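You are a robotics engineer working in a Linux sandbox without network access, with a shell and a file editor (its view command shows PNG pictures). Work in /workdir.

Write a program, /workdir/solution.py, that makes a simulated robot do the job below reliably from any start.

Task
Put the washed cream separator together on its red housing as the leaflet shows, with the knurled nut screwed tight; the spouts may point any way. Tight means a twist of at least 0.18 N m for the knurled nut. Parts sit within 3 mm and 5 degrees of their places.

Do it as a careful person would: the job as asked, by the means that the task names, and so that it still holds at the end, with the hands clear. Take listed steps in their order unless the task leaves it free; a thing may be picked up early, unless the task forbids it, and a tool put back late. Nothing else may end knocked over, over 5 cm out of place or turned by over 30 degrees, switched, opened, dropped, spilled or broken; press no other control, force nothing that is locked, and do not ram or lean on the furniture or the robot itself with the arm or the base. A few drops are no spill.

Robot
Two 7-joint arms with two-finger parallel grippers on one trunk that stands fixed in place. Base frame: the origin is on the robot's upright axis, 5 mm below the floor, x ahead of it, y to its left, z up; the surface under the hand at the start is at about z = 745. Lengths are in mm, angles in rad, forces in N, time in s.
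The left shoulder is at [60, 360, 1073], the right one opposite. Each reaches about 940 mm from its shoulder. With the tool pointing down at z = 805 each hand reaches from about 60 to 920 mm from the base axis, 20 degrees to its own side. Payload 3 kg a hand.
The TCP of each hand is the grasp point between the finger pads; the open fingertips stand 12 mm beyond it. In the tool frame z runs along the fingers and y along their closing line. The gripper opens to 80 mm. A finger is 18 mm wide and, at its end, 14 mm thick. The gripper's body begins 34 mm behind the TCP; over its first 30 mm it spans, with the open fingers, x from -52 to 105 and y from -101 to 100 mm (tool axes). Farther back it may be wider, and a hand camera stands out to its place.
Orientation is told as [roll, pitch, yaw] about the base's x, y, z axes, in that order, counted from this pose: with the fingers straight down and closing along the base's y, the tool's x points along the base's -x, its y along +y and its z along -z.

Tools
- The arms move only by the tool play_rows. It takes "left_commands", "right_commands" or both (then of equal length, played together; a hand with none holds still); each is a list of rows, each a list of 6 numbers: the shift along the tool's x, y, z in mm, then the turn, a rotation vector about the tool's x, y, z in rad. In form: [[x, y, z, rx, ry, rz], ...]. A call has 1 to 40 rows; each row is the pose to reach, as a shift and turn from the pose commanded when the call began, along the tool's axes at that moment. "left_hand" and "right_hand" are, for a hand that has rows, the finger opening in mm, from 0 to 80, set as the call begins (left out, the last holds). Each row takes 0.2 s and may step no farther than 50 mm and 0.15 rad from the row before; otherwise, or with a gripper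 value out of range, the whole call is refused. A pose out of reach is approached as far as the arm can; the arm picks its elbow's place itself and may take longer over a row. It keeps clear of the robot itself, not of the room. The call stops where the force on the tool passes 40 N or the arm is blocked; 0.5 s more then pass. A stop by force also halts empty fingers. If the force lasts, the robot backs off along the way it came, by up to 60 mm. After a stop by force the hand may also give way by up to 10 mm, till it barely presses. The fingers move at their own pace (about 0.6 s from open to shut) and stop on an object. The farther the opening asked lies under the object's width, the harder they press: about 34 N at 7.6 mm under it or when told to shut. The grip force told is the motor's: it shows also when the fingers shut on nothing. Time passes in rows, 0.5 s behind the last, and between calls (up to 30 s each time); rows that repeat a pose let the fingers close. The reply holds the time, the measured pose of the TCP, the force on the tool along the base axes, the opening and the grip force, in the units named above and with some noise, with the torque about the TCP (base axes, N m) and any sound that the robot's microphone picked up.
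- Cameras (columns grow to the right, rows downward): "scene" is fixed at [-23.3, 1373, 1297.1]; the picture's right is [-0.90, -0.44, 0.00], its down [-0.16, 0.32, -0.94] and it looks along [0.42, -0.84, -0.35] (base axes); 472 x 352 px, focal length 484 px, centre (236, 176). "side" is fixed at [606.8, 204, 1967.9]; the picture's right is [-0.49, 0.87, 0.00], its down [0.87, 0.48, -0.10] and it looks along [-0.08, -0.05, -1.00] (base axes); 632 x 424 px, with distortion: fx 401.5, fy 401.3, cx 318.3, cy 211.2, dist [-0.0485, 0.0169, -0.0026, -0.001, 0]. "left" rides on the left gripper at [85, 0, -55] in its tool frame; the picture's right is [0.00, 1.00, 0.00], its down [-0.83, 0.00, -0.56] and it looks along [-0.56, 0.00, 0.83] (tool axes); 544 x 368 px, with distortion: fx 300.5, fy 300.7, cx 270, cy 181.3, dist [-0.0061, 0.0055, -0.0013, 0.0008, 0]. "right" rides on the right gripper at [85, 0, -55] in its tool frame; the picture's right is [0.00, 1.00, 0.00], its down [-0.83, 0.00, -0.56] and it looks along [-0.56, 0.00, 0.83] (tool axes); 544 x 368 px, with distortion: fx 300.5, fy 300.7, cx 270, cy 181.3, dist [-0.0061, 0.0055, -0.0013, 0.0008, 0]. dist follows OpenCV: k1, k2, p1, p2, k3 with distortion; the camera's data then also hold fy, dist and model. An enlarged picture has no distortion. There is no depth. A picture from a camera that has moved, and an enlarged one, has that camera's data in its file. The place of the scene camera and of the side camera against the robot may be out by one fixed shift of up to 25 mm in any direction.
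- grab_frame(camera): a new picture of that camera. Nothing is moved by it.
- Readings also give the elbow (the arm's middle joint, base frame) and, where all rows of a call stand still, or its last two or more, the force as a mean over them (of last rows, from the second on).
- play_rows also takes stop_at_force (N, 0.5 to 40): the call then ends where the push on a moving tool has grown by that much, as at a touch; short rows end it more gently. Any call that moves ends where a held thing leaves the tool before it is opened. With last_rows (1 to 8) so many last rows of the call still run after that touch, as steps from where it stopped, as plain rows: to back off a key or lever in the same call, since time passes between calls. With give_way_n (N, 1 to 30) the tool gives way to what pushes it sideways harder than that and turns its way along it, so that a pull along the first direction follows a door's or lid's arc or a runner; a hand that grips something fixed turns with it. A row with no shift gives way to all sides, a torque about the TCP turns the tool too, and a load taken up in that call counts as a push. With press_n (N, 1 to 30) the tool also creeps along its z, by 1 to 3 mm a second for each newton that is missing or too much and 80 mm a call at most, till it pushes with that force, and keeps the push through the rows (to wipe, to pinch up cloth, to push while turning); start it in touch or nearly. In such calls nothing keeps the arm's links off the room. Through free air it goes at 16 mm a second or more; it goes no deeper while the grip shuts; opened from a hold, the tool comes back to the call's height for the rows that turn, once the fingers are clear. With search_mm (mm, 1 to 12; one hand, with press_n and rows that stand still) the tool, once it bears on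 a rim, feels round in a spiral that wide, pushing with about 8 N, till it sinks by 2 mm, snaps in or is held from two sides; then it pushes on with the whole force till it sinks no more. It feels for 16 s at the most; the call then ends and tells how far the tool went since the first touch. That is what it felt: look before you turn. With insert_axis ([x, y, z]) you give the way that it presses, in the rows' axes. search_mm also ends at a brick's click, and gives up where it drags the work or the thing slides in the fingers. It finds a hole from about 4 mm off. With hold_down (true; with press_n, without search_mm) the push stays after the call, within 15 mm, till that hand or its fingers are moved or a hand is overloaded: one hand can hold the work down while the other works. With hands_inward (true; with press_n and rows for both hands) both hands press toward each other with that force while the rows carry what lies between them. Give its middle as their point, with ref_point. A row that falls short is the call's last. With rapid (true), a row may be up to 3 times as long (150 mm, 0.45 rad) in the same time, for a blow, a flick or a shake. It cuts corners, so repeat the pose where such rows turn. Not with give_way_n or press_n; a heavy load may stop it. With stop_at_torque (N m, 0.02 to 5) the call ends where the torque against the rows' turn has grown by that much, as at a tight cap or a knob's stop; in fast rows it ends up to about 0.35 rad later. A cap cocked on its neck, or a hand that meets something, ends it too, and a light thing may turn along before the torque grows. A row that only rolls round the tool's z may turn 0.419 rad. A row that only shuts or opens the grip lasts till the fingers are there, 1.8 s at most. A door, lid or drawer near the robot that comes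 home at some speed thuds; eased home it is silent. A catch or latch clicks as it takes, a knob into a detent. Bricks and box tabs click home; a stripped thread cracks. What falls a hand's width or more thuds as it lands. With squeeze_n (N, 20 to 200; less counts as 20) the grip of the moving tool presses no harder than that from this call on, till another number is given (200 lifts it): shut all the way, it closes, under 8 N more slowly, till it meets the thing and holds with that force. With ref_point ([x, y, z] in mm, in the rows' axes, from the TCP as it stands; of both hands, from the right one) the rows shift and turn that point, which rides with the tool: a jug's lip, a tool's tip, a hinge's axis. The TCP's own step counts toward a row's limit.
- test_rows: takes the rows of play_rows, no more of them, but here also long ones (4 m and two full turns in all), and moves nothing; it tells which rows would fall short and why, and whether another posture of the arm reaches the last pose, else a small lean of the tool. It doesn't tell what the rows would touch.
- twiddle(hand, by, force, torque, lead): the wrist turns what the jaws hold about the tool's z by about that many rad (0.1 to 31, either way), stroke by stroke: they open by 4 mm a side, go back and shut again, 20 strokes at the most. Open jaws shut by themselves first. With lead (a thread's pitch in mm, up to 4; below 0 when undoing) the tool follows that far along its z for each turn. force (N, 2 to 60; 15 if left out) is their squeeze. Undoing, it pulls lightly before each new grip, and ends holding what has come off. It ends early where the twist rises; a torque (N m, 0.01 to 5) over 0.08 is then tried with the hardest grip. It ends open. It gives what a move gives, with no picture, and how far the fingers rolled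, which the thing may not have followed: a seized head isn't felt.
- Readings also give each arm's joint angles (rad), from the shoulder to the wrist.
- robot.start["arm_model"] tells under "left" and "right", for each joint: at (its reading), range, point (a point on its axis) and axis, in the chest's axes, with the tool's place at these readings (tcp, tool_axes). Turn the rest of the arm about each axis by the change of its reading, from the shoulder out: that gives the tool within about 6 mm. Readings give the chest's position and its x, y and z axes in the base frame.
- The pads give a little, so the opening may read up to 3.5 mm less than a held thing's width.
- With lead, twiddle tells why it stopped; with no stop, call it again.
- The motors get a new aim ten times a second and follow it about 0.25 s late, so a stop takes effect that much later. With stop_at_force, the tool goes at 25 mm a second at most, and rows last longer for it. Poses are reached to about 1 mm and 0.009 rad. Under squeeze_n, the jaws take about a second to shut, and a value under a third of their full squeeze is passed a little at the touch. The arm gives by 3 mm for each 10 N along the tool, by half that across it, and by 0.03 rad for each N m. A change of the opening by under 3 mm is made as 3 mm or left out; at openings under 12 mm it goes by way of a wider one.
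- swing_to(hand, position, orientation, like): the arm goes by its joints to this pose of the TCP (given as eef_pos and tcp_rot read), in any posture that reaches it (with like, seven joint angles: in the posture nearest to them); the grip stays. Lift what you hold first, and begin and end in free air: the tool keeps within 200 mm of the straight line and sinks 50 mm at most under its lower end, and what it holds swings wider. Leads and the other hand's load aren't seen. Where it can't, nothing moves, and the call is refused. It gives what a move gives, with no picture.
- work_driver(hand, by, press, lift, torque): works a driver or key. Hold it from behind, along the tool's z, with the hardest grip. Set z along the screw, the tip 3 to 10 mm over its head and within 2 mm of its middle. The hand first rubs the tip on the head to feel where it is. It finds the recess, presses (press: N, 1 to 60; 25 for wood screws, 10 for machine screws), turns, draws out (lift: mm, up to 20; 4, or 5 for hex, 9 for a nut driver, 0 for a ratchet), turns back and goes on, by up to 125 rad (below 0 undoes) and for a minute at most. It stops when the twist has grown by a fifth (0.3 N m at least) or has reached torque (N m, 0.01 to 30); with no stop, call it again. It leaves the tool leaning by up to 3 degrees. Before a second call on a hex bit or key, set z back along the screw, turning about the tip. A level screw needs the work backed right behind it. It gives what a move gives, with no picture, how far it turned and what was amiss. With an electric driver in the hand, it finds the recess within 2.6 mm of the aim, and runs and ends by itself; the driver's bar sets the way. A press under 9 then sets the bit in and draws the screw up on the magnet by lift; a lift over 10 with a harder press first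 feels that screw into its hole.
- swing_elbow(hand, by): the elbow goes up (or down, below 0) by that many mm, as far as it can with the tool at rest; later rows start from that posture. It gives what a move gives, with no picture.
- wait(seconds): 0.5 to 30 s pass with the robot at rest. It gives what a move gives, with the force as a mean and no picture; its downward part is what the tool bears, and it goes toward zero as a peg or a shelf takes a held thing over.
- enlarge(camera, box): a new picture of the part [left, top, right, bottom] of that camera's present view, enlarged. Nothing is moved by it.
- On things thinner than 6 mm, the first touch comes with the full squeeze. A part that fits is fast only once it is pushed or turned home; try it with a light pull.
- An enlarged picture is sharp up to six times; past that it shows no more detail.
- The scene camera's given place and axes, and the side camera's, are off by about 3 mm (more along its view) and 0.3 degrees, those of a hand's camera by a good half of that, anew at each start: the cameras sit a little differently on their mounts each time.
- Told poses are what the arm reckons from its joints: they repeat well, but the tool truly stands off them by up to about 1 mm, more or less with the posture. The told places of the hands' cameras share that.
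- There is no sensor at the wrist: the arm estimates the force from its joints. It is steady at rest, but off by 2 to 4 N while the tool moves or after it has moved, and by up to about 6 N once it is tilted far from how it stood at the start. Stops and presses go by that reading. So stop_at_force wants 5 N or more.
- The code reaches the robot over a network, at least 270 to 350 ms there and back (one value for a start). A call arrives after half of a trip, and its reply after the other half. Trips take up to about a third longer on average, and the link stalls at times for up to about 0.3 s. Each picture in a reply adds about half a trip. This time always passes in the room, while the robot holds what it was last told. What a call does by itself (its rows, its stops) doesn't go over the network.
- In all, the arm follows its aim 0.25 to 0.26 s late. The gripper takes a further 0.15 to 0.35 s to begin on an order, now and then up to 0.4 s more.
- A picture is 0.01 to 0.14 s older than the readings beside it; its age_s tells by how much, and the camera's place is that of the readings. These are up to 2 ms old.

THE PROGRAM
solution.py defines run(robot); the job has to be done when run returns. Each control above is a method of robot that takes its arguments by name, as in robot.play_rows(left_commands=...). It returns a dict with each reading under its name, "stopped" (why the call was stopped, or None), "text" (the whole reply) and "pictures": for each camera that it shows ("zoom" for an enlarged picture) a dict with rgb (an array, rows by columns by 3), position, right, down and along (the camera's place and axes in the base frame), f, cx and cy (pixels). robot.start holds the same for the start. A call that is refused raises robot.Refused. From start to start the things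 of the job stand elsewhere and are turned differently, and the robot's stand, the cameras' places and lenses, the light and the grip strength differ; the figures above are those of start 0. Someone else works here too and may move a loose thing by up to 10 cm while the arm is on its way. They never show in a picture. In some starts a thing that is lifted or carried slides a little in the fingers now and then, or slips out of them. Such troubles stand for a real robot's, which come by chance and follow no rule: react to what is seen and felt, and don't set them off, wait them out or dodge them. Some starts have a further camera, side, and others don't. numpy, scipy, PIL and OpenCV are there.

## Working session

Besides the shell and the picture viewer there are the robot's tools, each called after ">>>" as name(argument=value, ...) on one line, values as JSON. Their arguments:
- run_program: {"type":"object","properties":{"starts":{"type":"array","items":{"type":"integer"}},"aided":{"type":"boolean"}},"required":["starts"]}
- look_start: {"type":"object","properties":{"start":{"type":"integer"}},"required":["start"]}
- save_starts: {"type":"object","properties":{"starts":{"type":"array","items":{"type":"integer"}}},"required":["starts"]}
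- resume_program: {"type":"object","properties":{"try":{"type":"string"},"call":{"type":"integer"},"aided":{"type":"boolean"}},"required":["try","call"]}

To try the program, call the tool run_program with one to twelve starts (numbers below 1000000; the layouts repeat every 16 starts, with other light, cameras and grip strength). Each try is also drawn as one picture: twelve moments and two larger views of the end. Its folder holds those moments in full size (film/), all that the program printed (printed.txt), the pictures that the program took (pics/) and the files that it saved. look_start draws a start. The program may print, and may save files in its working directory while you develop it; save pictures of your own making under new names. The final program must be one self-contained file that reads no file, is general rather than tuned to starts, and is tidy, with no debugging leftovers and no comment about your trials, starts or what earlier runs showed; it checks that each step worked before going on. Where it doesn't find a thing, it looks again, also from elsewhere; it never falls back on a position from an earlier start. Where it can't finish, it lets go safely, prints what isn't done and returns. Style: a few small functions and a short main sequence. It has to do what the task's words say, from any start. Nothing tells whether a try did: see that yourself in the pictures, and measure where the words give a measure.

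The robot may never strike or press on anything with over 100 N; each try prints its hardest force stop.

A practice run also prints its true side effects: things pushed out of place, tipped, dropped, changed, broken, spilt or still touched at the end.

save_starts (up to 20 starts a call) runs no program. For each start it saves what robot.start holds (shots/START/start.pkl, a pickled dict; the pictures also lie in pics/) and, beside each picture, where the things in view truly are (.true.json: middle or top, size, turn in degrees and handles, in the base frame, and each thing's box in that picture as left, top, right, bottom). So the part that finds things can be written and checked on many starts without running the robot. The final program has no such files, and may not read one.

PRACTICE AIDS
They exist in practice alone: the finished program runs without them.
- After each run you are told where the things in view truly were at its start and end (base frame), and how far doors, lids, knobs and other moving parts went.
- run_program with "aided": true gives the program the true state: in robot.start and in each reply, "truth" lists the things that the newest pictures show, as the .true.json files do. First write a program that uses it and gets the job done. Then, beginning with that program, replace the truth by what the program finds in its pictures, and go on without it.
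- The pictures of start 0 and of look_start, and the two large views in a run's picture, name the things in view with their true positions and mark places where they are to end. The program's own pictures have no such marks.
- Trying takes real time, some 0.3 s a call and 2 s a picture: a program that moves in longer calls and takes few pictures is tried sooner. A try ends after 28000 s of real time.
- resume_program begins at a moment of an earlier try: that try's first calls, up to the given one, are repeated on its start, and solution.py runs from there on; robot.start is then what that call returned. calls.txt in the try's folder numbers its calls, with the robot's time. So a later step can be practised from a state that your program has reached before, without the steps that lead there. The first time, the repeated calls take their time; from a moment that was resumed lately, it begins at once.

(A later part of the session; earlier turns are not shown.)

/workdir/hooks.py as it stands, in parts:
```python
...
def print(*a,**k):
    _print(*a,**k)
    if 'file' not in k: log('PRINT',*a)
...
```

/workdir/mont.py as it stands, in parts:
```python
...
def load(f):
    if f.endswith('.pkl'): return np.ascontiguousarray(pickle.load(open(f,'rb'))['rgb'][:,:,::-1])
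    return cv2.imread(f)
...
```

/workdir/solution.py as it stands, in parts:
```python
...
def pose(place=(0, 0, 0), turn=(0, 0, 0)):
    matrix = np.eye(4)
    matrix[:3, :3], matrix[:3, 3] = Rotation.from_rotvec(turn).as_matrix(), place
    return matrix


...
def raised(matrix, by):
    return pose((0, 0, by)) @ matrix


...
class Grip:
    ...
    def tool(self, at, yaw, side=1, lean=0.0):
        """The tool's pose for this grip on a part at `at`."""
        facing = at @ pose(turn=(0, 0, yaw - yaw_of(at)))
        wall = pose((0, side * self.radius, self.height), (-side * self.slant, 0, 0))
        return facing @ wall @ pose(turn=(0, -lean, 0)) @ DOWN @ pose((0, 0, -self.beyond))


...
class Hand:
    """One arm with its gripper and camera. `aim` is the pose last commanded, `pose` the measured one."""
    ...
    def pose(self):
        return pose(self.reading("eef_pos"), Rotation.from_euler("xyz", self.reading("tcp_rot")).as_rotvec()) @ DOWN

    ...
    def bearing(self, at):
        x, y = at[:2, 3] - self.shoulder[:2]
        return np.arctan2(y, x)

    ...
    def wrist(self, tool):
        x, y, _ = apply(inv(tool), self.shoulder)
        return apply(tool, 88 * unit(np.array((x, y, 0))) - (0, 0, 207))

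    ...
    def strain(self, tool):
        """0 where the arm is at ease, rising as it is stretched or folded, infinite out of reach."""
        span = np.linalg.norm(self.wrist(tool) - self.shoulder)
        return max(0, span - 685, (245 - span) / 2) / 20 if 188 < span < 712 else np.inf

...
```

>>> run_program(starts=[400,401,402,403,404,405,406,407,408,409,410,411])

```text
start 400: the program ran to its end; ended at 867 s after 487 calls; force stops 0; side effects: none; picture: runs/053_start400/film.png
truly, at the start (base frame, mm): bowl base middle [355.0, 213.0, 788.0], turned -92.0 degrees; rubber ring middle [713.0, 275.0, 759.0], turned -90.0 degrees; cone disc middle [417.0, 93.0, 754.0], turned 5.0 degrees; cone disc middle [545.0, -368.0, 754.0], turned 120.0 degrees; cone disc middle [365.0, -117.0, 754.0], turned -76.0 degrees; cone disc middle [359.0, -216.0, 754.0], turned -20.0 degrees; necked disc middle [374.0, -8.0, 761.0], turned 154.0 degrees; bowl hood middle [348.0, 665.0, 776.0], turned 97.0 degrees; skim milk spout middle [646.0, -44.0, 763.0], turned -87.0 degrees; cream spout middle [540.0, -139.0, 767.0], turned 94.0 degrees; float chamber middle [441.0, 362.0, 766.0], turned -64.0 degrees; float middle [455.0, 516.0, 759.0], turned 28.0 degrees; milk tank middle [715.0, 556.0, 804.0], turned 108.0 degrees; knurled nut middle [544.0, 51.0, 751.0], turned -90.0 degrees; leaflet middle [856.0, -161.0, 877.0], turned -96.0 degrees; ring rest middle [713.0, 275.0, 751.0], turned 0.0 degrees
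truly, at the end (base frame, mm): bowl base middle [552.0, 189.0, 881.0], turned 68.0 degrees; rubber ring middle [552.0, 189.0, 846.0], turned 64.0 degrees; cone disc middle [552.0, 190.0, 856.0], turned 145.0 degrees; cone disc middle [553.0, 189.0, 862.0], turned 88.0 degrees; cone disc middle [553.0, 189.0, 868.0], turned 154.0 degrees; necked disc middle [553.0, 189.0, 887.0], turned -55.0 degrees; bowl hood middle [553.0, 190.0, 879.0], turned -178.0 degrees; skim milk spout middle [567.0, 148.0, 871.0], turned -70.0 degrees; cream spout middle [509.0, 190.0, 905.0], turned 180.0 degrees; float chamber middle [552.0, 189.0, 942.0], turned -98.0 degrees; float middle [552.0, 189.0, 945.0], turned -12.0 degrees; milk tank middle [552.0, 189.0, 1016.0], turned 73.0 degrees; knurled nut middle [552.0, 189.0, 916.0], turned -34.0 degrees
The separator is put together.

start 401: the program ran to its end; ended at 943 s after 520 calls; force stops 0; side effects: none; picture: runs/053_start401/film.png
truly, at the start (base frame, mm): bowl base middle [305.0, 0.0, 786.0], turned -92.0 degrees; rubber ring middle [689.0, 99.0, 757.0], turned -109.0 degrees; cone disc middle [400.0, -112.0, 753.0], turned 55.0 degrees; cone disc middle [288.0, -156.0, 753.0], turned -45.0 degrees; cone disc middle [335.0, -322.0, 753.0], turned -84.0 degrees; cone disc middle [342.0, -448.0, 753.0], turned -12.0 degrees; necked disc middle [574.0, -74.0, 760.0], turned 95.0 degrees; bowl hood middle [292.0, 378.0, 775.0], turned 102.0 degrees; skim milk spout middle [539.0, -226.0, 762.0], turned -92.0 degrees; cream spout middle [512.0, -446.0, 766.0], turned 149.0 degrees; float chamber middle [292.0, 175.0, 765.0], turned 29.0 degrees; float middle [301.0, 478.0, 758.0], turned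 -28.0 degrees; milk tank middle [500.0, 400.0, 802.0], turned -95.0 degrees; knurled nut middle [363.0, -221.0, 749.0], turned -106.0 degrees; leaflet middle [769.0, -288.0, 876.0], turned -94.0 degrees; ring rest middle [689.0, 99.0, 749.0], turned -19.0 degrees
truly, at the end (base frame, mm): bowl base middle [468.0, 16.0, 879.0], turned 136.0 degrees; rubber ring middle [468.0, 15.0, 844.0], turned 82.0 degrees; cone disc middle [468.0, 16.0, 855.0], turned -118.0 degrees; cone disc middle [468.0, 16.0, 861.0], turned -168.0 degrees; cone disc middle [468.0, 16.0, 867.0], turned 157.0 degrees; cone disc middle [468.0, 16.0, 873.0], turned -101.0 degrees; necked disc middle [468.0, 16.0, 886.0], turned -111.0 degrees; bowl hood middle [469.0, 16.0, 878.0], turned -91.0 degrees; skim milk spout middle [483.0, -25.0, 870.0], turned -71.0 degrees; cream spout middle [426.0, 9.0, 904.0], turned -170.0 degrees; float chamber middle [470.0, 17.0, 941.0], turned 70.0 degrees; float middle [469.0, 17.0, 944.0], turned -83.0 degrees; milk tank middle [470.0, 16.0, 1014.0], turned -153.0 degrees; knurled nut middle [468.0, 16.0, 915.0], turned 99.0 degrees
bowl base: stopped in row 5 (right hand): the held thing left the tool; the commanded pose is now the measured one
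cone disc: the cone disc does not show in the fingers
float: the left hand fell short
float: the left hand fell short
The separator is put together.

start 402: the program ran to its end; ended at 924 s after 520 calls; force stops 0; side effects: none; picture: runs/053_start402/film.png
truly, at the start (base frame, mm): bowl base middle [503.0, 69.0, 785.0], turned -79.0 degrees; rubber ring middle [869.0, 189.0, 756.0], turned -71.0 degrees; cone disc middle [541.0, -50.0, 752.0], turned 166.0 degrees; cone disc middle [588.0, -463.0, 752.0], turned -43.0 degrees; cone disc middle [502.0, -234.0, 752.0], turned 172.0 degrees; cone disc middle [555.0, -322.0, 752.0], turned -77.0 degrees; necked disc middle [620.0, -160.0, 759.0], turned -143.0 degrees; bowl hood middle [476.0, 429.0, 774.0], turned -35.0 degrees; skim milk spout middle [795.0, -111.0, 761.0], turned -63.0 degrees; cream spout middle [735.0, -373.0, 765.0], turned -102.0 degrees; float chamber middle [596.0, 266.0, 764.0], turned -111.0 degrees; float middle [433.0, 189.0, 757.0], turned -23.0 degrees; milk tank middle [809.0, 481.0, 801.0], turned -82.0 degrees; knurled nut middle [656.0, -33.0, 748.0], turned 35.0 degrees; ring rest middle [869.0, 189.0, 748.0], turned 19.0 degrees
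truly, at the end (base frame, mm): bowl base middle [676.0, 95.0, 878.0], turned -176.0 degrees; rubber ring middle [676.0, 95.0, 843.0], turned 128.0 degrees; cone disc middle [676.0, 94.0, 854.0], turned 66.0 degrees; cone disc middle [676.0, 95.0, 872.0], turned -180.0 degrees; cone disc middle [676.0, 94.0, 860.0], turned 86.0 degrees; necked disc middle [676.0, 94.0, 885.0], turned 125.0 degrees; bowl hood middle [676.0, 95.0, 877.0], turned -175.0 degrees; skim milk spout middle [712.0, 71.0, 869.0], turned -35.0 degrees; cream spout middle [693.0, 56.0, 903.0], turned -68.0 degrees; float chamber middle [676.0, 96.0, 940.0], turned -138.0 degrees; float middle [675.0, 95.0, 943.0], turned -21.0 degrees; milk tank middle [676.0, 96.0, 1013.0], turned -117.0 degrees; knurled nut middle [676.0, 95.0, 914.0], turned -97.0 degrees
cone disc: the cone disc is no longer where it was
cone disc: stopped in row 6 (right hand): the held thing left the tool; the commanded pose is now the measured one
cone disc: stopped in row 7 (right hand): the held thing left the tool; the commanded pose is now the measured one
The separator is put together.

start 403: the program ran to its end; ended at 833 s after 480 calls; force stops 0; side effects: none; picture: runs/053_start403/film.png
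truly, at the start (base frame, mm): bowl base middle [567.0, -136.0, 774.0], turned 31.0 degrees; rubber ring middle [828.0, -7.0, 746.0], turned -67.0 degrees; cone disc middle [582.0, -300.0, 741.0], turned -2.0 degrees; cone disc middle [477.0, -238.0, 741.0], turned 27.0 degrees; cone disc middle [495.0, -458.0, 741.0], turned -164.0 degrees; cone disc middle [484.0, -623.0, 741.0], turned -79.0 degrees; necked disc middle [682.0, -293.0, 748.0], turned -164.0 degrees; bowl hood middle [605.0, 297.0, 763.0], turned -81.0 degrees; skim milk spout middle [788.0, -401.0, 750.0], turned -96.0 degrees; cream spout middle [669.0, -458.0, 754.0], turned 86.0 degrees; float chamber middle [565.0, 29.0, 753.0], turned -176.0 degrees; float middle [633.0, 174.0, 746.0], turned -76.0 degrees; milk tank middle [869.0, 254.0, 790.0], turned -64.0 degrees; knurled nut middle [564.0, -554.0, 737.0], turned 160.0 degrees
truly, at the end (base frame, mm): bowl base middle [717.0, -114.0, 867.0], turned -64.0 degrees; rubber ring middle [717.0, -114.0, 833.0], turned -103.0 degrees; cone disc middle [717.0, -114.0, 843.0], turned -78.0 degrees; cone disc middle [718.0, -114.0, 849.0], turned -60.0 degrees; cone disc middle [718.0, -114.0, 855.0], turned 137.0 degrees; necked disc middle [718.0, -114.0, 874.0], turned 104.0 degrees; bowl hood middle [717.0, -114.0, 866.0], turned 158.0 degrees; skim milk spout middle [717.0, -158.0, 858.0], turned -90.0 degrees; cream spout middle [738.0, -76.0, 892.0], turned 63.0 degrees; float chamber middle [718.0, -115.0, 929.0], turned -165.0 degrees; float middle [718.0, -115.0, 932.0], turned -98.0 degrees; milk tank middle [717.0, -115.0, 1002.0], turned -76.0 degrees; knurled nut middle [717.0, -114.0, 903.0], turned 80.0 degrees
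The separator is put together.

start 404: the program ran to its end; ended at 851 s after 478 calls; force stops 0; side effects: none; picture: runs/053_start404/film.png
truly, at the start (base frame, mm): bowl base middle [306.0, 76.0, 793.0], turned -177.0 degrees; rubber ring middle [604.0, 181.0, 764.0], turned -86.0 degrees; cone disc middle [430.0, -114.0, 759.0], turned 138.0 degrees; cone disc middle [332.0, -140.0, 759.0], turned 21.0 degrees; cone disc middle [375.0, -241.0, 759.0], turned -114.0 degrees; cone disc middle [316.0, -384.0, 759.0], turned 146.0 degrees; necked disc middle [435.0, 160.0, 766.0], turned -99.0 degrees; bowl hood middle [477.0, 539.0, 781.0], turned -139.0 degrees; skim milk spout middle [651.0, -149.0, 768.0], turned 1.0 degrees; cream spout middle [543.0, -447.0, 772.0], turned -98.0 degrees; float chamber middle [455.0, 268.0, 771.0], turned -101.0 degrees; float middle [345.0, 365.0, 764.0], turned -91.0 degrees; milk tank middle [714.0, 408.0, 809.0], turned -32.0 degrees; knurled nut middle [419.0, 96.0, 756.0], turned -180.0 degrees; ring rest middle [604.0, 181.0, 756.0], turned 4.0 degrees
truly, at the end (base frame, mm): bowl base middle [533.0, 25.0, 886.0], turned -11.0 degrees; rubber ring middle [533.0, 24.0, 851.0], turned 7.0 degrees; cone disc middle [533.0, 25.0, 861.0], turned -63.0 degrees; cone disc middle [533.0, 25.0, 867.0], turned 174.0 degrees; cone disc middle [533.0, 25.0, 873.0], turned 58.0 degrees; cone disc middle [533.0, 25.0, 879.0], turned -13.0 degrees; necked disc middle [533.0, 25.0, 892.0], turned 95.0 degrees; bowl hood middle [533.0, 25.0, 884.0], turned -45.0 degrees; skim milk spout middle [570.0, 48.0, 876.0], turned 32.0 degrees; cream spout middle [549.0, -16.0, 910.0], turned -68.0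 degrees; float chamber middle [533.0, 25.0, 947.0], turned -138.0 degrees; float middle [533.0, 24.0, 950.0], turned -128.0 degrees; milk tank middle [533.0, 24.0, 1021.0], turned -73.0 degrees; knurled nut middle [533.0, 25.0, 921.0], turned -99.0 degrees
The separator is put together.

start 405: the program ran to its end; ended at 868 s after 471 calls; force stops 0; side effects: none; picture: runs/053_start405/film.png
truly, at the start (base frame, mm): bowl base middle [400.0, -1.0, 783.0], turned 157.0 degrees; rubber ring middle [691.0, 128.0, 754.0], turned -52.0 degrees; cone disc middle [532.0, 152.0, 749.0], turned -26.0 degrees; cone disc middle [365.0, -203.0, 749.0], turned 107.0 degrees; cone disc middle [492.0, -322.0, 749.0], turned -138.0 degrees; cone disc middle [386.0, -341.0, 749.0], turned -132.0 degrees; necked disc middle [518.0, -210.0, 756.0], turned -57.0 degrees; bowl hood middle [371.0, 475.0, 771.0], turned 180.0 degrees; skim milk spout middle [641.0, -246.0, 758.0], turned -91.0 degrees; cream spout middle [643.0, -461.0, 762.0], turned 19.0 degrees; float chamber middle [417.0, 129.0, 761.0], turned -83.0 degrees; float middle [360.0, 267.0, 754.0], turned 13.0 degrees; milk tank middle [551.0, 398.0, 799.0], turned -173.0 degrees; knurled nut middle [447.0, -555.0, 746.0], turned -109.0 degrees; ring rest middle [691.0, 128.0, 746.0], turned 38.0 degrees
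truly, at the end (base frame, mm): bowl base middle [572.0, -20.0, 876.0], turned 47.0 degrees; rubber ring middle [572.0, -20.0, 841.0], turned 132.0 degrees; cone disc middle [572.0, -19.0, 851.0], turned -162.0 degrees; cone disc middle [572.0, -19.0, 857.0], turned -5.0 degrees; cone disc middle [572.0, -20.0, 863.0], turned 134.0 degrees; cone disc middle [572.0, -19.0, 869.0], turned 144.0 degrees; necked disc middle [572.0, -19.0, 882.0], turned -156.0 degrees; bowl hood middle [572.0, -19.0, 874.0], turned 23.0 degrees; skim milk spout middle [573.0, -63.0, 866.0], turned -87.0 degrees; cream spout middle [599.0, 14.0, 900.0], turned 51.0 degrees; float chamber middle [571.0, -20.0, 937.0], turned -101.0 degrees; float middle [570.0, -21.0, 940.0], turned -6.0 degrees; milk tank middle [570.0, -20.0, 1011.0], turned 133.0 degrees
bowl base: the bowl base is no longer where it was
The separator is put together.

start 406: the program ran to its end; ended at 961 s after 523 calls; force stops 1, the hardest at 40 N; side effects: none; picture: runs/053_start406/film.png
truly, at the start (base frame, mm): bowl base middle [575.0, 11.0, 790.0], turned 81.0 degrees; rubber ring middle [868.0, 59.0, 762.0], turned -67.0 degrees; cone disc middle [617.0, -95.0, 757.0], turned 137.0 degrees; cone disc middle [552.0, -232.0, 757.0], turned -81.0 degrees; cone disc middle [596.0, -351.0, 757.0], turned -102.0 degrees; cone disc middle [706.0, -526.0, 757.0], turned -76.0 degrees; necked disc middle [639.0, -211.0, 764.0], turned -94.0 degrees; bowl hood middle [632.0, 374.0, 779.0], turned 103.0 degrees; skim milk spout middle [848.0, -266.0, 766.0], turned -92.0 degrees; cream spout middle [731.0, -360.0, 770.0], turned 91.0 degrees; float chamber middle [575.0, 161.0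, 769.0], turned -98.0 degrees; float middle [694.0, 195.0, 762.0], turned 168.0 degrees; milk tank middle [882.0, 388.0, 806.0], turned -74.0 degrees; knurled nut middle [746.0, -206.0, 753.0], turned -97.0 degrees
truly, at the end (base frame, mm): bowl base middle [751.0, -14.0, 883.0], turned -56.0 degrees; rubber ring middle [751.0, -14.0, 849.0], turned -120.0 degrees; cone disc middle [751.0, -14.0, 859.0], turned 11.0 degrees; cone disc middle [751.0, -14.0, 865.0], turned 164.0 degrees; cone disc middle [751.0, -14.0, 871.0], turned 155.0 degrees; cone disc middle [751.0, -14.0, 877.0], turned 137.0 degrees; necked disc middle [751.0, -14.0, 890.0], turned 148.0 degrees; bowl hood middle [751.0, -13.0, 882.0], turned -54.0 degrees; skim milk spout middle [788.0, -36.0, 874.0], turned -32.0 degrees; cream spout middle [708.0, -23.0, 908.0], turned -167.0 degrees; float chamber middle [751.0, -13.0, 945.0], turned -76.0 degrees; float middle [751.0, -13.0, 948.0], turned 154.0 degrees; milk tank middle [752.0, -13.0, 1018.0], turned -118.0 degrees; knurled nut middle [751.0, -14.0, 919.0], turned 118.0 degrees
cone disc: stopped in row 1 (right hand): the force on the tool passed its limit at 40 N (the readings are from after the stop); the commanded pose is now the measured one
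The separator is put together.

start 407: the program ran to its end; ended at 883 s after 494 calls; force stops 0; side effects: none; picture: runs/053_start407/film.png
truly, at the start (base frame, mm): bowl base middle [531.0, -69.0, 780.0], turned -127.0 degrees; rubber ring middle [855.0, 22.0, 751.0], turned -124.0 degrees; cone disc middle [543.0, -176.0, 746.0], turned -82.0 degrees; cone disc middle [629.0, -246.0, 746.0], turned -61.0 degrees; cone disc middle [678.0, -351.0, 746.0], turned 164.0 degrees; cone disc middle [478.0, -429.0, 746.0], turned -9.0 degrees; necked disc middle [508.0, 37.0, 753.0], turned 177.0 degrees; bowl hood middle [546.0, 363.0, 768.0], turned -78.0 degrees; skim milk spout middle [830.0, -253.0, 755.0], turned -93.0 degrees; cream spout middle [726.0, -527.0, 759.0], turned -67.0 degrees; float chamber middle [649.0, 136.0, 758.0], turned -88.0 degrees; float middle [527.0, 263.0, 751.0], turned 89.0 degrees; milk tank middle [820.0, 368.0, 796.0], turned 41.0 degrees; knurled nut middle [720.0, -237.0, 743.0], turned -26.0 degrees
truly, at the end (base frame, mm): bowl base middle [710.0, -58.0, 873.0], turned 121.0 degrees; rubber ring middle [711.0, -58.0, 838.0], turned 109.0 degrees; cone disc middle [711.0, -58.0, 848.0], turned 176.0 degrees; cone disc middle [711.0, -57.0, 854.0], turned -155.0 degrees; cone disc middle [711.0, -58.0, 860.0], turned 125.0 degrees; cone disc middle [711.0, -58.0, 866.0], turned -81.0 degrees; necked disc middle [711.0, -58.0, 879.0], turned 57.0 degrees; bowl hood middle [710.0, -57.0, 871.0], turned 145.0 degrees; skim milk spout middle [745.0, -84.0, 863.0], turned -36.0 degrees; cream spout middle [741.0, -89.0, 897.0], turned -45.0 degrees; float chamber middle [710.0, -58.0,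 934.0], turned -86.0 degrees; float middle [709.0, -57.0, 937.0], turned 68.0 degrees; milk tank middle [710.0, -58.0, 1008.0], turned 19.0 degrees; knurled nut middle [710.0, -58.0, 909.0], turned -145.0 degrees
knurled nut: the knurled nut is no longer where it was
The separator is put together.

start 408: the program ran to its end; ended at 966 s after 520 calls; force stops 0; side effects: none; picture: runs/053_start408/film.png
truly, at the start (base frame, mm): bowl base middle [579.0, 104.0, 792.0], turned 9.0 degrees; rubber ring middle [828.0, 237.0, 763.0], turned -103.0 degrees; cone disc middle [537.0, -24.0, 758.0], turned 154.0 degrees; cone disc middle [507.0, -128.0, 758.0], turned -34.0 degrees; cone disc middle [560.0, -232.0, 758.0], turned -75.0 degrees; cone disc middle [568.0, -364.0, 758.0], turned 51.0 degrees; necked disc middle [626.0, 13.0, 765.0], turned -108.0 degrees; bowl hood middle [504.0, 553.0, 780.0], turned -6.0 degrees; skim milk spout middle [825.0, -39.0, 767.0], turned 15.0 degrees; cream spout middle [762.0, -259.0, 771.0], turned 78.0 degrees; float chamber middle [566.0, 295.0, 770.0], turned -97.0 degrees; float middle [519.0, 439.0, 763.0], turned -31.0 degrees; milk tank middle [806.0, 511.0, 808.0], turned 14.0 degrees; knurled nut middle [635.0, -135.0, 755.0], turned -87.0 degrees; ring rest middle [828.0, 237.0, 755.0], turned -13.0 degrees
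truly, at the end (base frame, mm): bowl base middle [719.0, 105.0, 885.0], turned 170.0 degrees; rubber ring middle [718.0, 105.0, 850.0], turned 21.0 degrees; cone disc middle [718.0, 104.0, 860.0], turned -32.0 degrees; cone disc middle [718.0, 104.0, 866.0], turned 148.0 degrees; cone disc middle [718.0, 104.0, 872.0], turned 105.0 degrees; cone disc middle [718.0, 104.0, 878.0], turned -118.0 degrees; necked disc middle [718.0, 104.0, 891.0], turned 30.0 degrees; bowl hood middle [719.0, 104.0, 883.0], turned 104.0 degrees; skim milk spout middle [763.0, 103.0, 875.0], turned -2.0 degrees; cream spout middle [737.0, 145.0, 909.0], turned 65.0 degrees; float chamber middle [719.0, 105.0, 946.0], turned -125.0 degrees; float middle [719.0, 105.0, 949.0], turned -62.0 degrees; milk tank middle [720.0, 105.0, 1020.0], turned -18.0 degrees; knurled nut middle [719.0, 105.0, 920.0], turned 58.0 degrees
cone disc: the cone disc is no longer where it was
The separator is put together.

start 409: the program ran to its end; ended at 973 s after 545 calls; force stops 0; side effects: none; picture: runs/053_start409/film.png
truly, at the start (base frame, mm): bowl base middle [540.0, 42.0, 790.0], turned 59.0 degrees; rubber ring middle [822.0, 66.0, 761.0], turned -80.0 degrees; cone disc middle [559.0, -182.0, 757.0], turned 167.0 degrees; cone disc middle [586.0, -90.0, 757.0], turned -20.0 degrees; cone disc middle [459.0, -241.0, 757.0], turned -38.0 degrees; cone disc middle [467.0, -492.0, 757.0], turned 57.0 degrees; necked disc middle [793.0, -91.0, 764.0], turned -58.0 degrees; bowl hood middle [615.0, 464.0, 778.0], turned -161.0 degrees; skim milk spout middle [742.0, -252.0, 766.0], turned -97.0 degrees; cream spout middle [625.0, -346.0, 770.0], turned 83.0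 degrees; float chamber middle [584.0, 177.0, 769.0], turned -93.0 degrees; float middle [557.0, 305.0, 762.0], turned 80.0 degrees; milk tank middle [821.0, 414.0, 806.0], turned 6.0 degrees; knurled nut middle [529.0, -324.0, 753.0], turned 19.0 degrees; leaflet middle [955.0, -356.0, 880.0], turned -90.0 degrees
truly, at the end (base frame, mm): bowl base middle [691.0, -5.0, 883.0], turned -33.0 degrees; rubber ring middle [691.0, -4.0, 848.0], turned 149.0 degrees; cone disc middle [691.0, -4.0, 865.0], turned 84.0 degrees; cone disc middle [691.0, -4.0, 859.0], turned -124.0 degrees; cone disc middle [691.0, -4.0, 871.0], turned -117.0 degrees; cone disc middle [691.0, -4.0, 877.0], turned 14.0 degrees; necked disc middle [691.0, -4.0, 890.0], turned 134.0 degrees; bowl hood middle [691.0, -5.0, 882.0], turned 64.0 degrees; skim milk spout middle [698.0, -49.0, 874.0], turned -81.0 degrees; cream spout middle [717.0, 30.0, 908.0], turned 54.0 degrees; float chamber middle [691.0, -5.0, 945.0], turned -97.0 degrees; float middle [692.0, -5.0, 948.0], turned 56.0 degrees; milk tank middle [691.0, -5.0, 1018.0], turned -24.0 degrees; knurled nut middle [691.0, -5.0, 919.0], turned -58.0 degrees
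cream spout: stopped in row 9 (right hand): the held thing left the tool; the commanded pose is now the measured one
float chamber: the float chamber is no longer where it was
The separator is put together.

start 410: the program ran to its end; ended at 1008 s after 557 calls; force stops 0; side effects: none; picture: runs/053_start410/film.png
truly, at the start (base frame, mm): bowl base middle [534.0, -18.0, 791.0], turned 111.0 degrees; rubber ring middle [824.0, 100.0, 762.0], turned -63.0 degrees; cone disc middle [697.0, 110.0, 758.0], turned -58.0 degrees; cone disc middle [551.0, -159.0, 758.0], turned 119.0 degrees; cone disc middle [531.0, -349.0, 758.0], turned -66.0 degrees; cone disc middle [553.0, -528.0, 758.0], turned 109.0 degrees; necked disc middle [641.0, -272.0, 765.0], turned 140.0 degrees; bowl hood middle [652.0, 439.0, 780.0], turned -103.0 degrees; skim milk spout middle [789.0, -266.0, 767.0], turned -81.0 degrees; cream spout middle [757.0, -546.0, 771.0], turned -112.0 degrees; float chamber middle [563.0, 110.0, 770.0], turned -91.0 degrees; float middle [621.0, 253.0, 763.0], turned -163.0 degrees; milk tank middle [894.0, 345.0, 807.0], turned -168.0 degrees; knurled nut middle [641.0, -156.0, 754.0], turned -164.0 degrees; ring rest middle [824.0, 100.0, 754.0], turned 27.0 degrees
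truly, at the end (base frame, mm): bowl base middle [715.0, -59.0, 884.0], turned 0.0 degrees; rubber ring middle [715.0, -59.0, 849.0], turned 165.0 degrees; cone disc middle [715.0, -58.0, 860.0], turned -142.0 degrees; cone disc middle [715.0, -58.0, 866.0], turned 30.0 degrees; cone disc middle [715.0, -58.0, 872.0], turned -135.0 degrees; cone disc middle [715.0, -59.0, 878.0], turned 61.0 degrees; necked disc middle [715.0, -59.0, 891.0], turned 67.0 degrees; bowl hood middle [715.0, -59.0, 883.0], turned 127.0 degrees; skim milk spout middle [749.0, -85.0, 875.0], turned -37.0 degrees; cream spout middle [714.0, -103.0, 909.0], turned -91.0 degrees; float chamber middle [715.0, -59.0, 946.0], turned -83.0 degrees; float middle [715.0, -59.0, 949.0], turned 175.0 degrees; milk tank middle [715.0, -59.0, 1019.0], turned 146.0 degrees; knurled nut middle [715.0, -59.0, 920.0], turned 49.0 degrees
bowl base: the bowl base is no longer where it was
The separator is put together.

start 411: the program ran to its end; ended at 969 s after 543 calls; force stops 0; side effects: none; picture: runs/053_start411/film.png
truly, at the start (base frame, mm): bowl base middle [558.0, 50.0, 784.0], turned -82.0 degrees; rubber ring middle [848.0, 176.0, 755.0], turned -115.0 degrees; cone disc middle [585.0, -102.0, 750.0], turned -119.0 degrees; cone disc middle [590.0, -189.0, 750.0], turned -81.0 degrees; cone disc middle [607.0, -281.0, 750.0], turned 92.0 degrees; cone disc middle [639.0, -441.0, 750.0], turned -100.0 degrees; necked disc middle [687.0, -112.0, 757.0], turned -138.0 degrees; bowl hood middle [589.0, 475.0, 772.0], turned -44.0 degrees; skim milk spout middle [843.0, -171.0, 759.0], turned -92.0 degrees; cream spout middle [813.0, -426.0, 763.0], turned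 166.0 degrees; float chamber middle [670.0, 229.0, 762.0], turned -41.0 degrees; float middle [531.0, 224.0, 755.0], turned -145.0 degrees; milk tank middle [815.0, 500.0, 800.0], turned 155.0 degrees; knurled nut middle [715.0, -229.0, 747.0], turned -133.0 degrees; ring rest middle [848.0, 176.0, 747.0], turned -25.0 degrees
truly, at the end (base frame, mm): bowl base middle [754.0, 38.0, 877.0], turned 57.0 degrees; rubber ring middle [754.0, 38.0, 842.0], turned -13.0 degrees; cone disc middle [754.0, 38.0, 852.0], turned 31.0 degrees; cone disc middle [754.0, 38.0, 858.0], turned 72.0 degrees; cone disc middle [754.0, 38.0, 864.0], turned -115.0 degrees; cone disc middle [754.0, 38.0, 870.0], turned 65.0 degrees; necked disc middle [754.0, 38.0, 883.0], turned -33.0 degrees; bowl hood middle [755.0, 38.0, 875.0], turned 56.0 degrees; skim milk spout middle [777.0, 0.0, 867.0], turned -60.0 degrees; cream spout middle [714.0, 22.0, 901.0], turned -159.0 degrees; float chamber middle [755.0, 38.0, 938.0], turned -54.0 degrees; float middle [754.0, 38.0, 941.0], turned -154.0 degrees; milk tank middle [755.0, 38.0, 1012.0], turned 104.0 degrees; knurled nut middle [754.0, 38.0, 912.0], turned 4.0 degrees
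necked disc: stopped in row 7 (right hand): the held thing left the tool; the commanded pose is now the measured one
skim milk spout: the skim milk spout is no longer where it was
The separator is put together.
```

View /workdir/runs/053_start405/film.png

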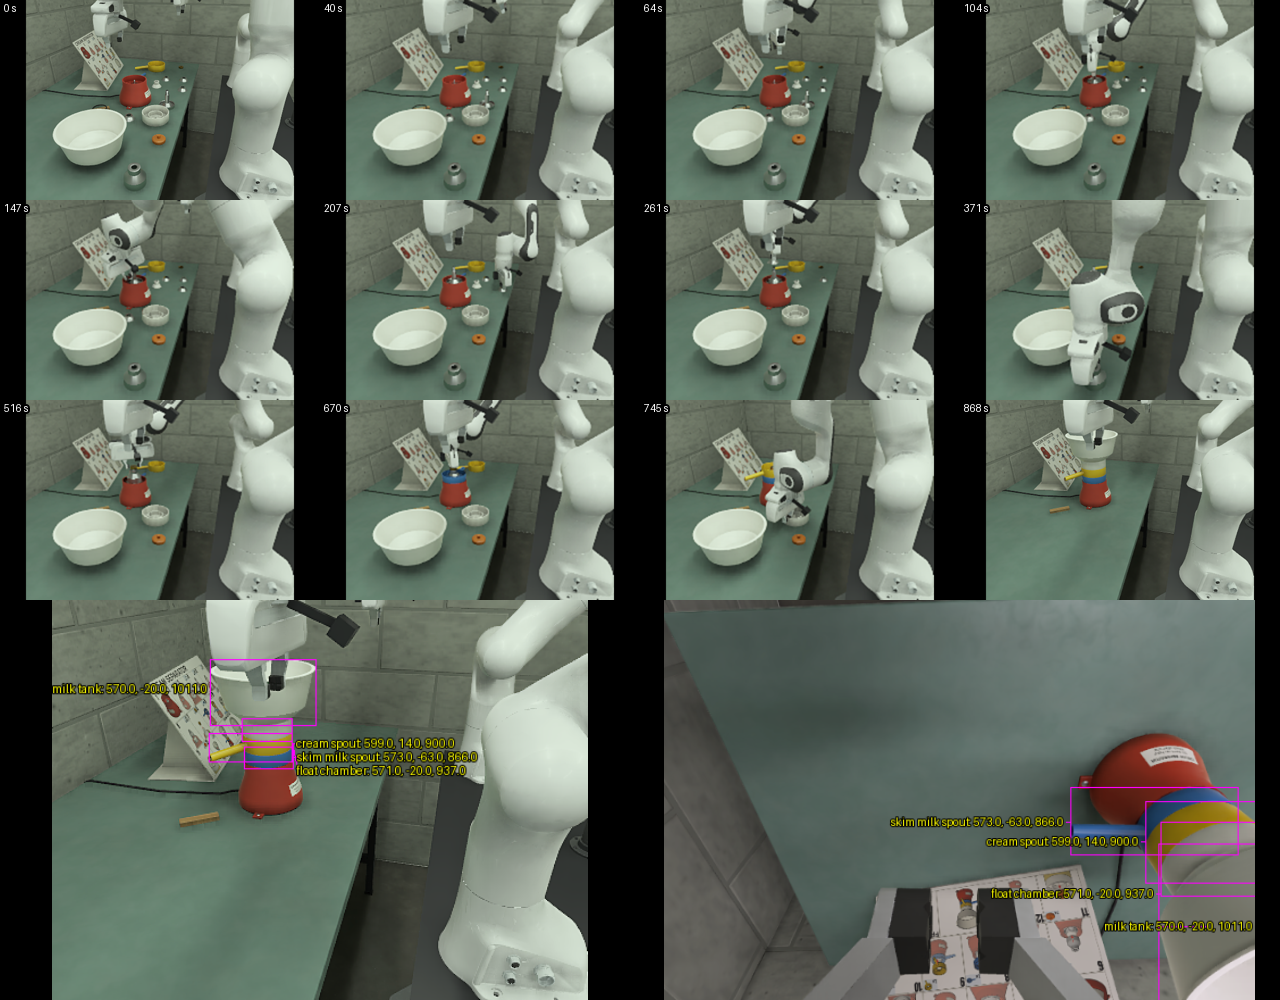

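```bash
cd /workdir && ls shots | head -30; python3 - <<'E'
import pickle,types,numpy as np
import solution as S
st=pickle.load(open('shots/1/start.pkl','rb'))
r=types.SimpleNamespace(start=st)
h=S.Hand(r,'left')
for part,p in ((S.FLOAT,(301,478,743.5)),(S.HOOD,(292,378,743.5)),(S.CHAMBER,(292,175,743.5))):
  at=S.pose(p)
  for lean in (0,.1,.2,.3,-.1,-.2,-.3):
    t=part.grips[0].tool(at,h.bearing(at)-0.25,1,lean)
    print(part.name,lean,round(np.linalg.norm(h.wrist(t)-h.shoulder)),[round(np.linalg.norm(h.wrist(S.raised(t,b))-h.shoulder)) for b in (30,60,90)],round(h.strain(S.raised(t,60)),2))
E
```

```text
0
1
10
11
12
13
14
15
16
17
18
19
2
20
21
22
23
24
25
26
27
28
29
3
30
31
32
4
48
5
float 0 201 [190, 183, 180] inf
float 0.1 188 [174, 165, 160] inf
float 0.2 179 [162, 150, 142] inf
float 0.3 174 [155, 139, 128] inf
float -0.1 218 [208, 203, 202] 1.05
float -0.2 236 [228, 224, 224] 0.52
float -0.3 257 [250, 246, 247] 0.0
bowl hood 0 157 [148, 145, 148] inf
bowl hood 0.1 143 [131, 125, 126] inf
bowl hood 0.2 134 [118, 108, 106] inf
bowl hood 0.3 129 [109, 94, 88] inf
bowl hood -0.1 174 [167, 166, 170] inf
bowl hood -0.2 194 [189, 188, 192] 1.42
bowl hood -0.3 215 [211, 211, 215] 0.86
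float chamber 0 242 [234, 229, 228] 0.41
float chamber 0.1 228 [218, 211, 209] 0.84
float chamber 0.2 217 [205, 196, 192] 1.23
float chamber 0.3 209 [194, 183, 177] inf
float chamber -0.1 259 [252, 248, 248] 0.0
float chamber -0.2 277 [271, 268, 268] 0.0
float chamber -0.3 297 [291, 289, 289] 0.0
```

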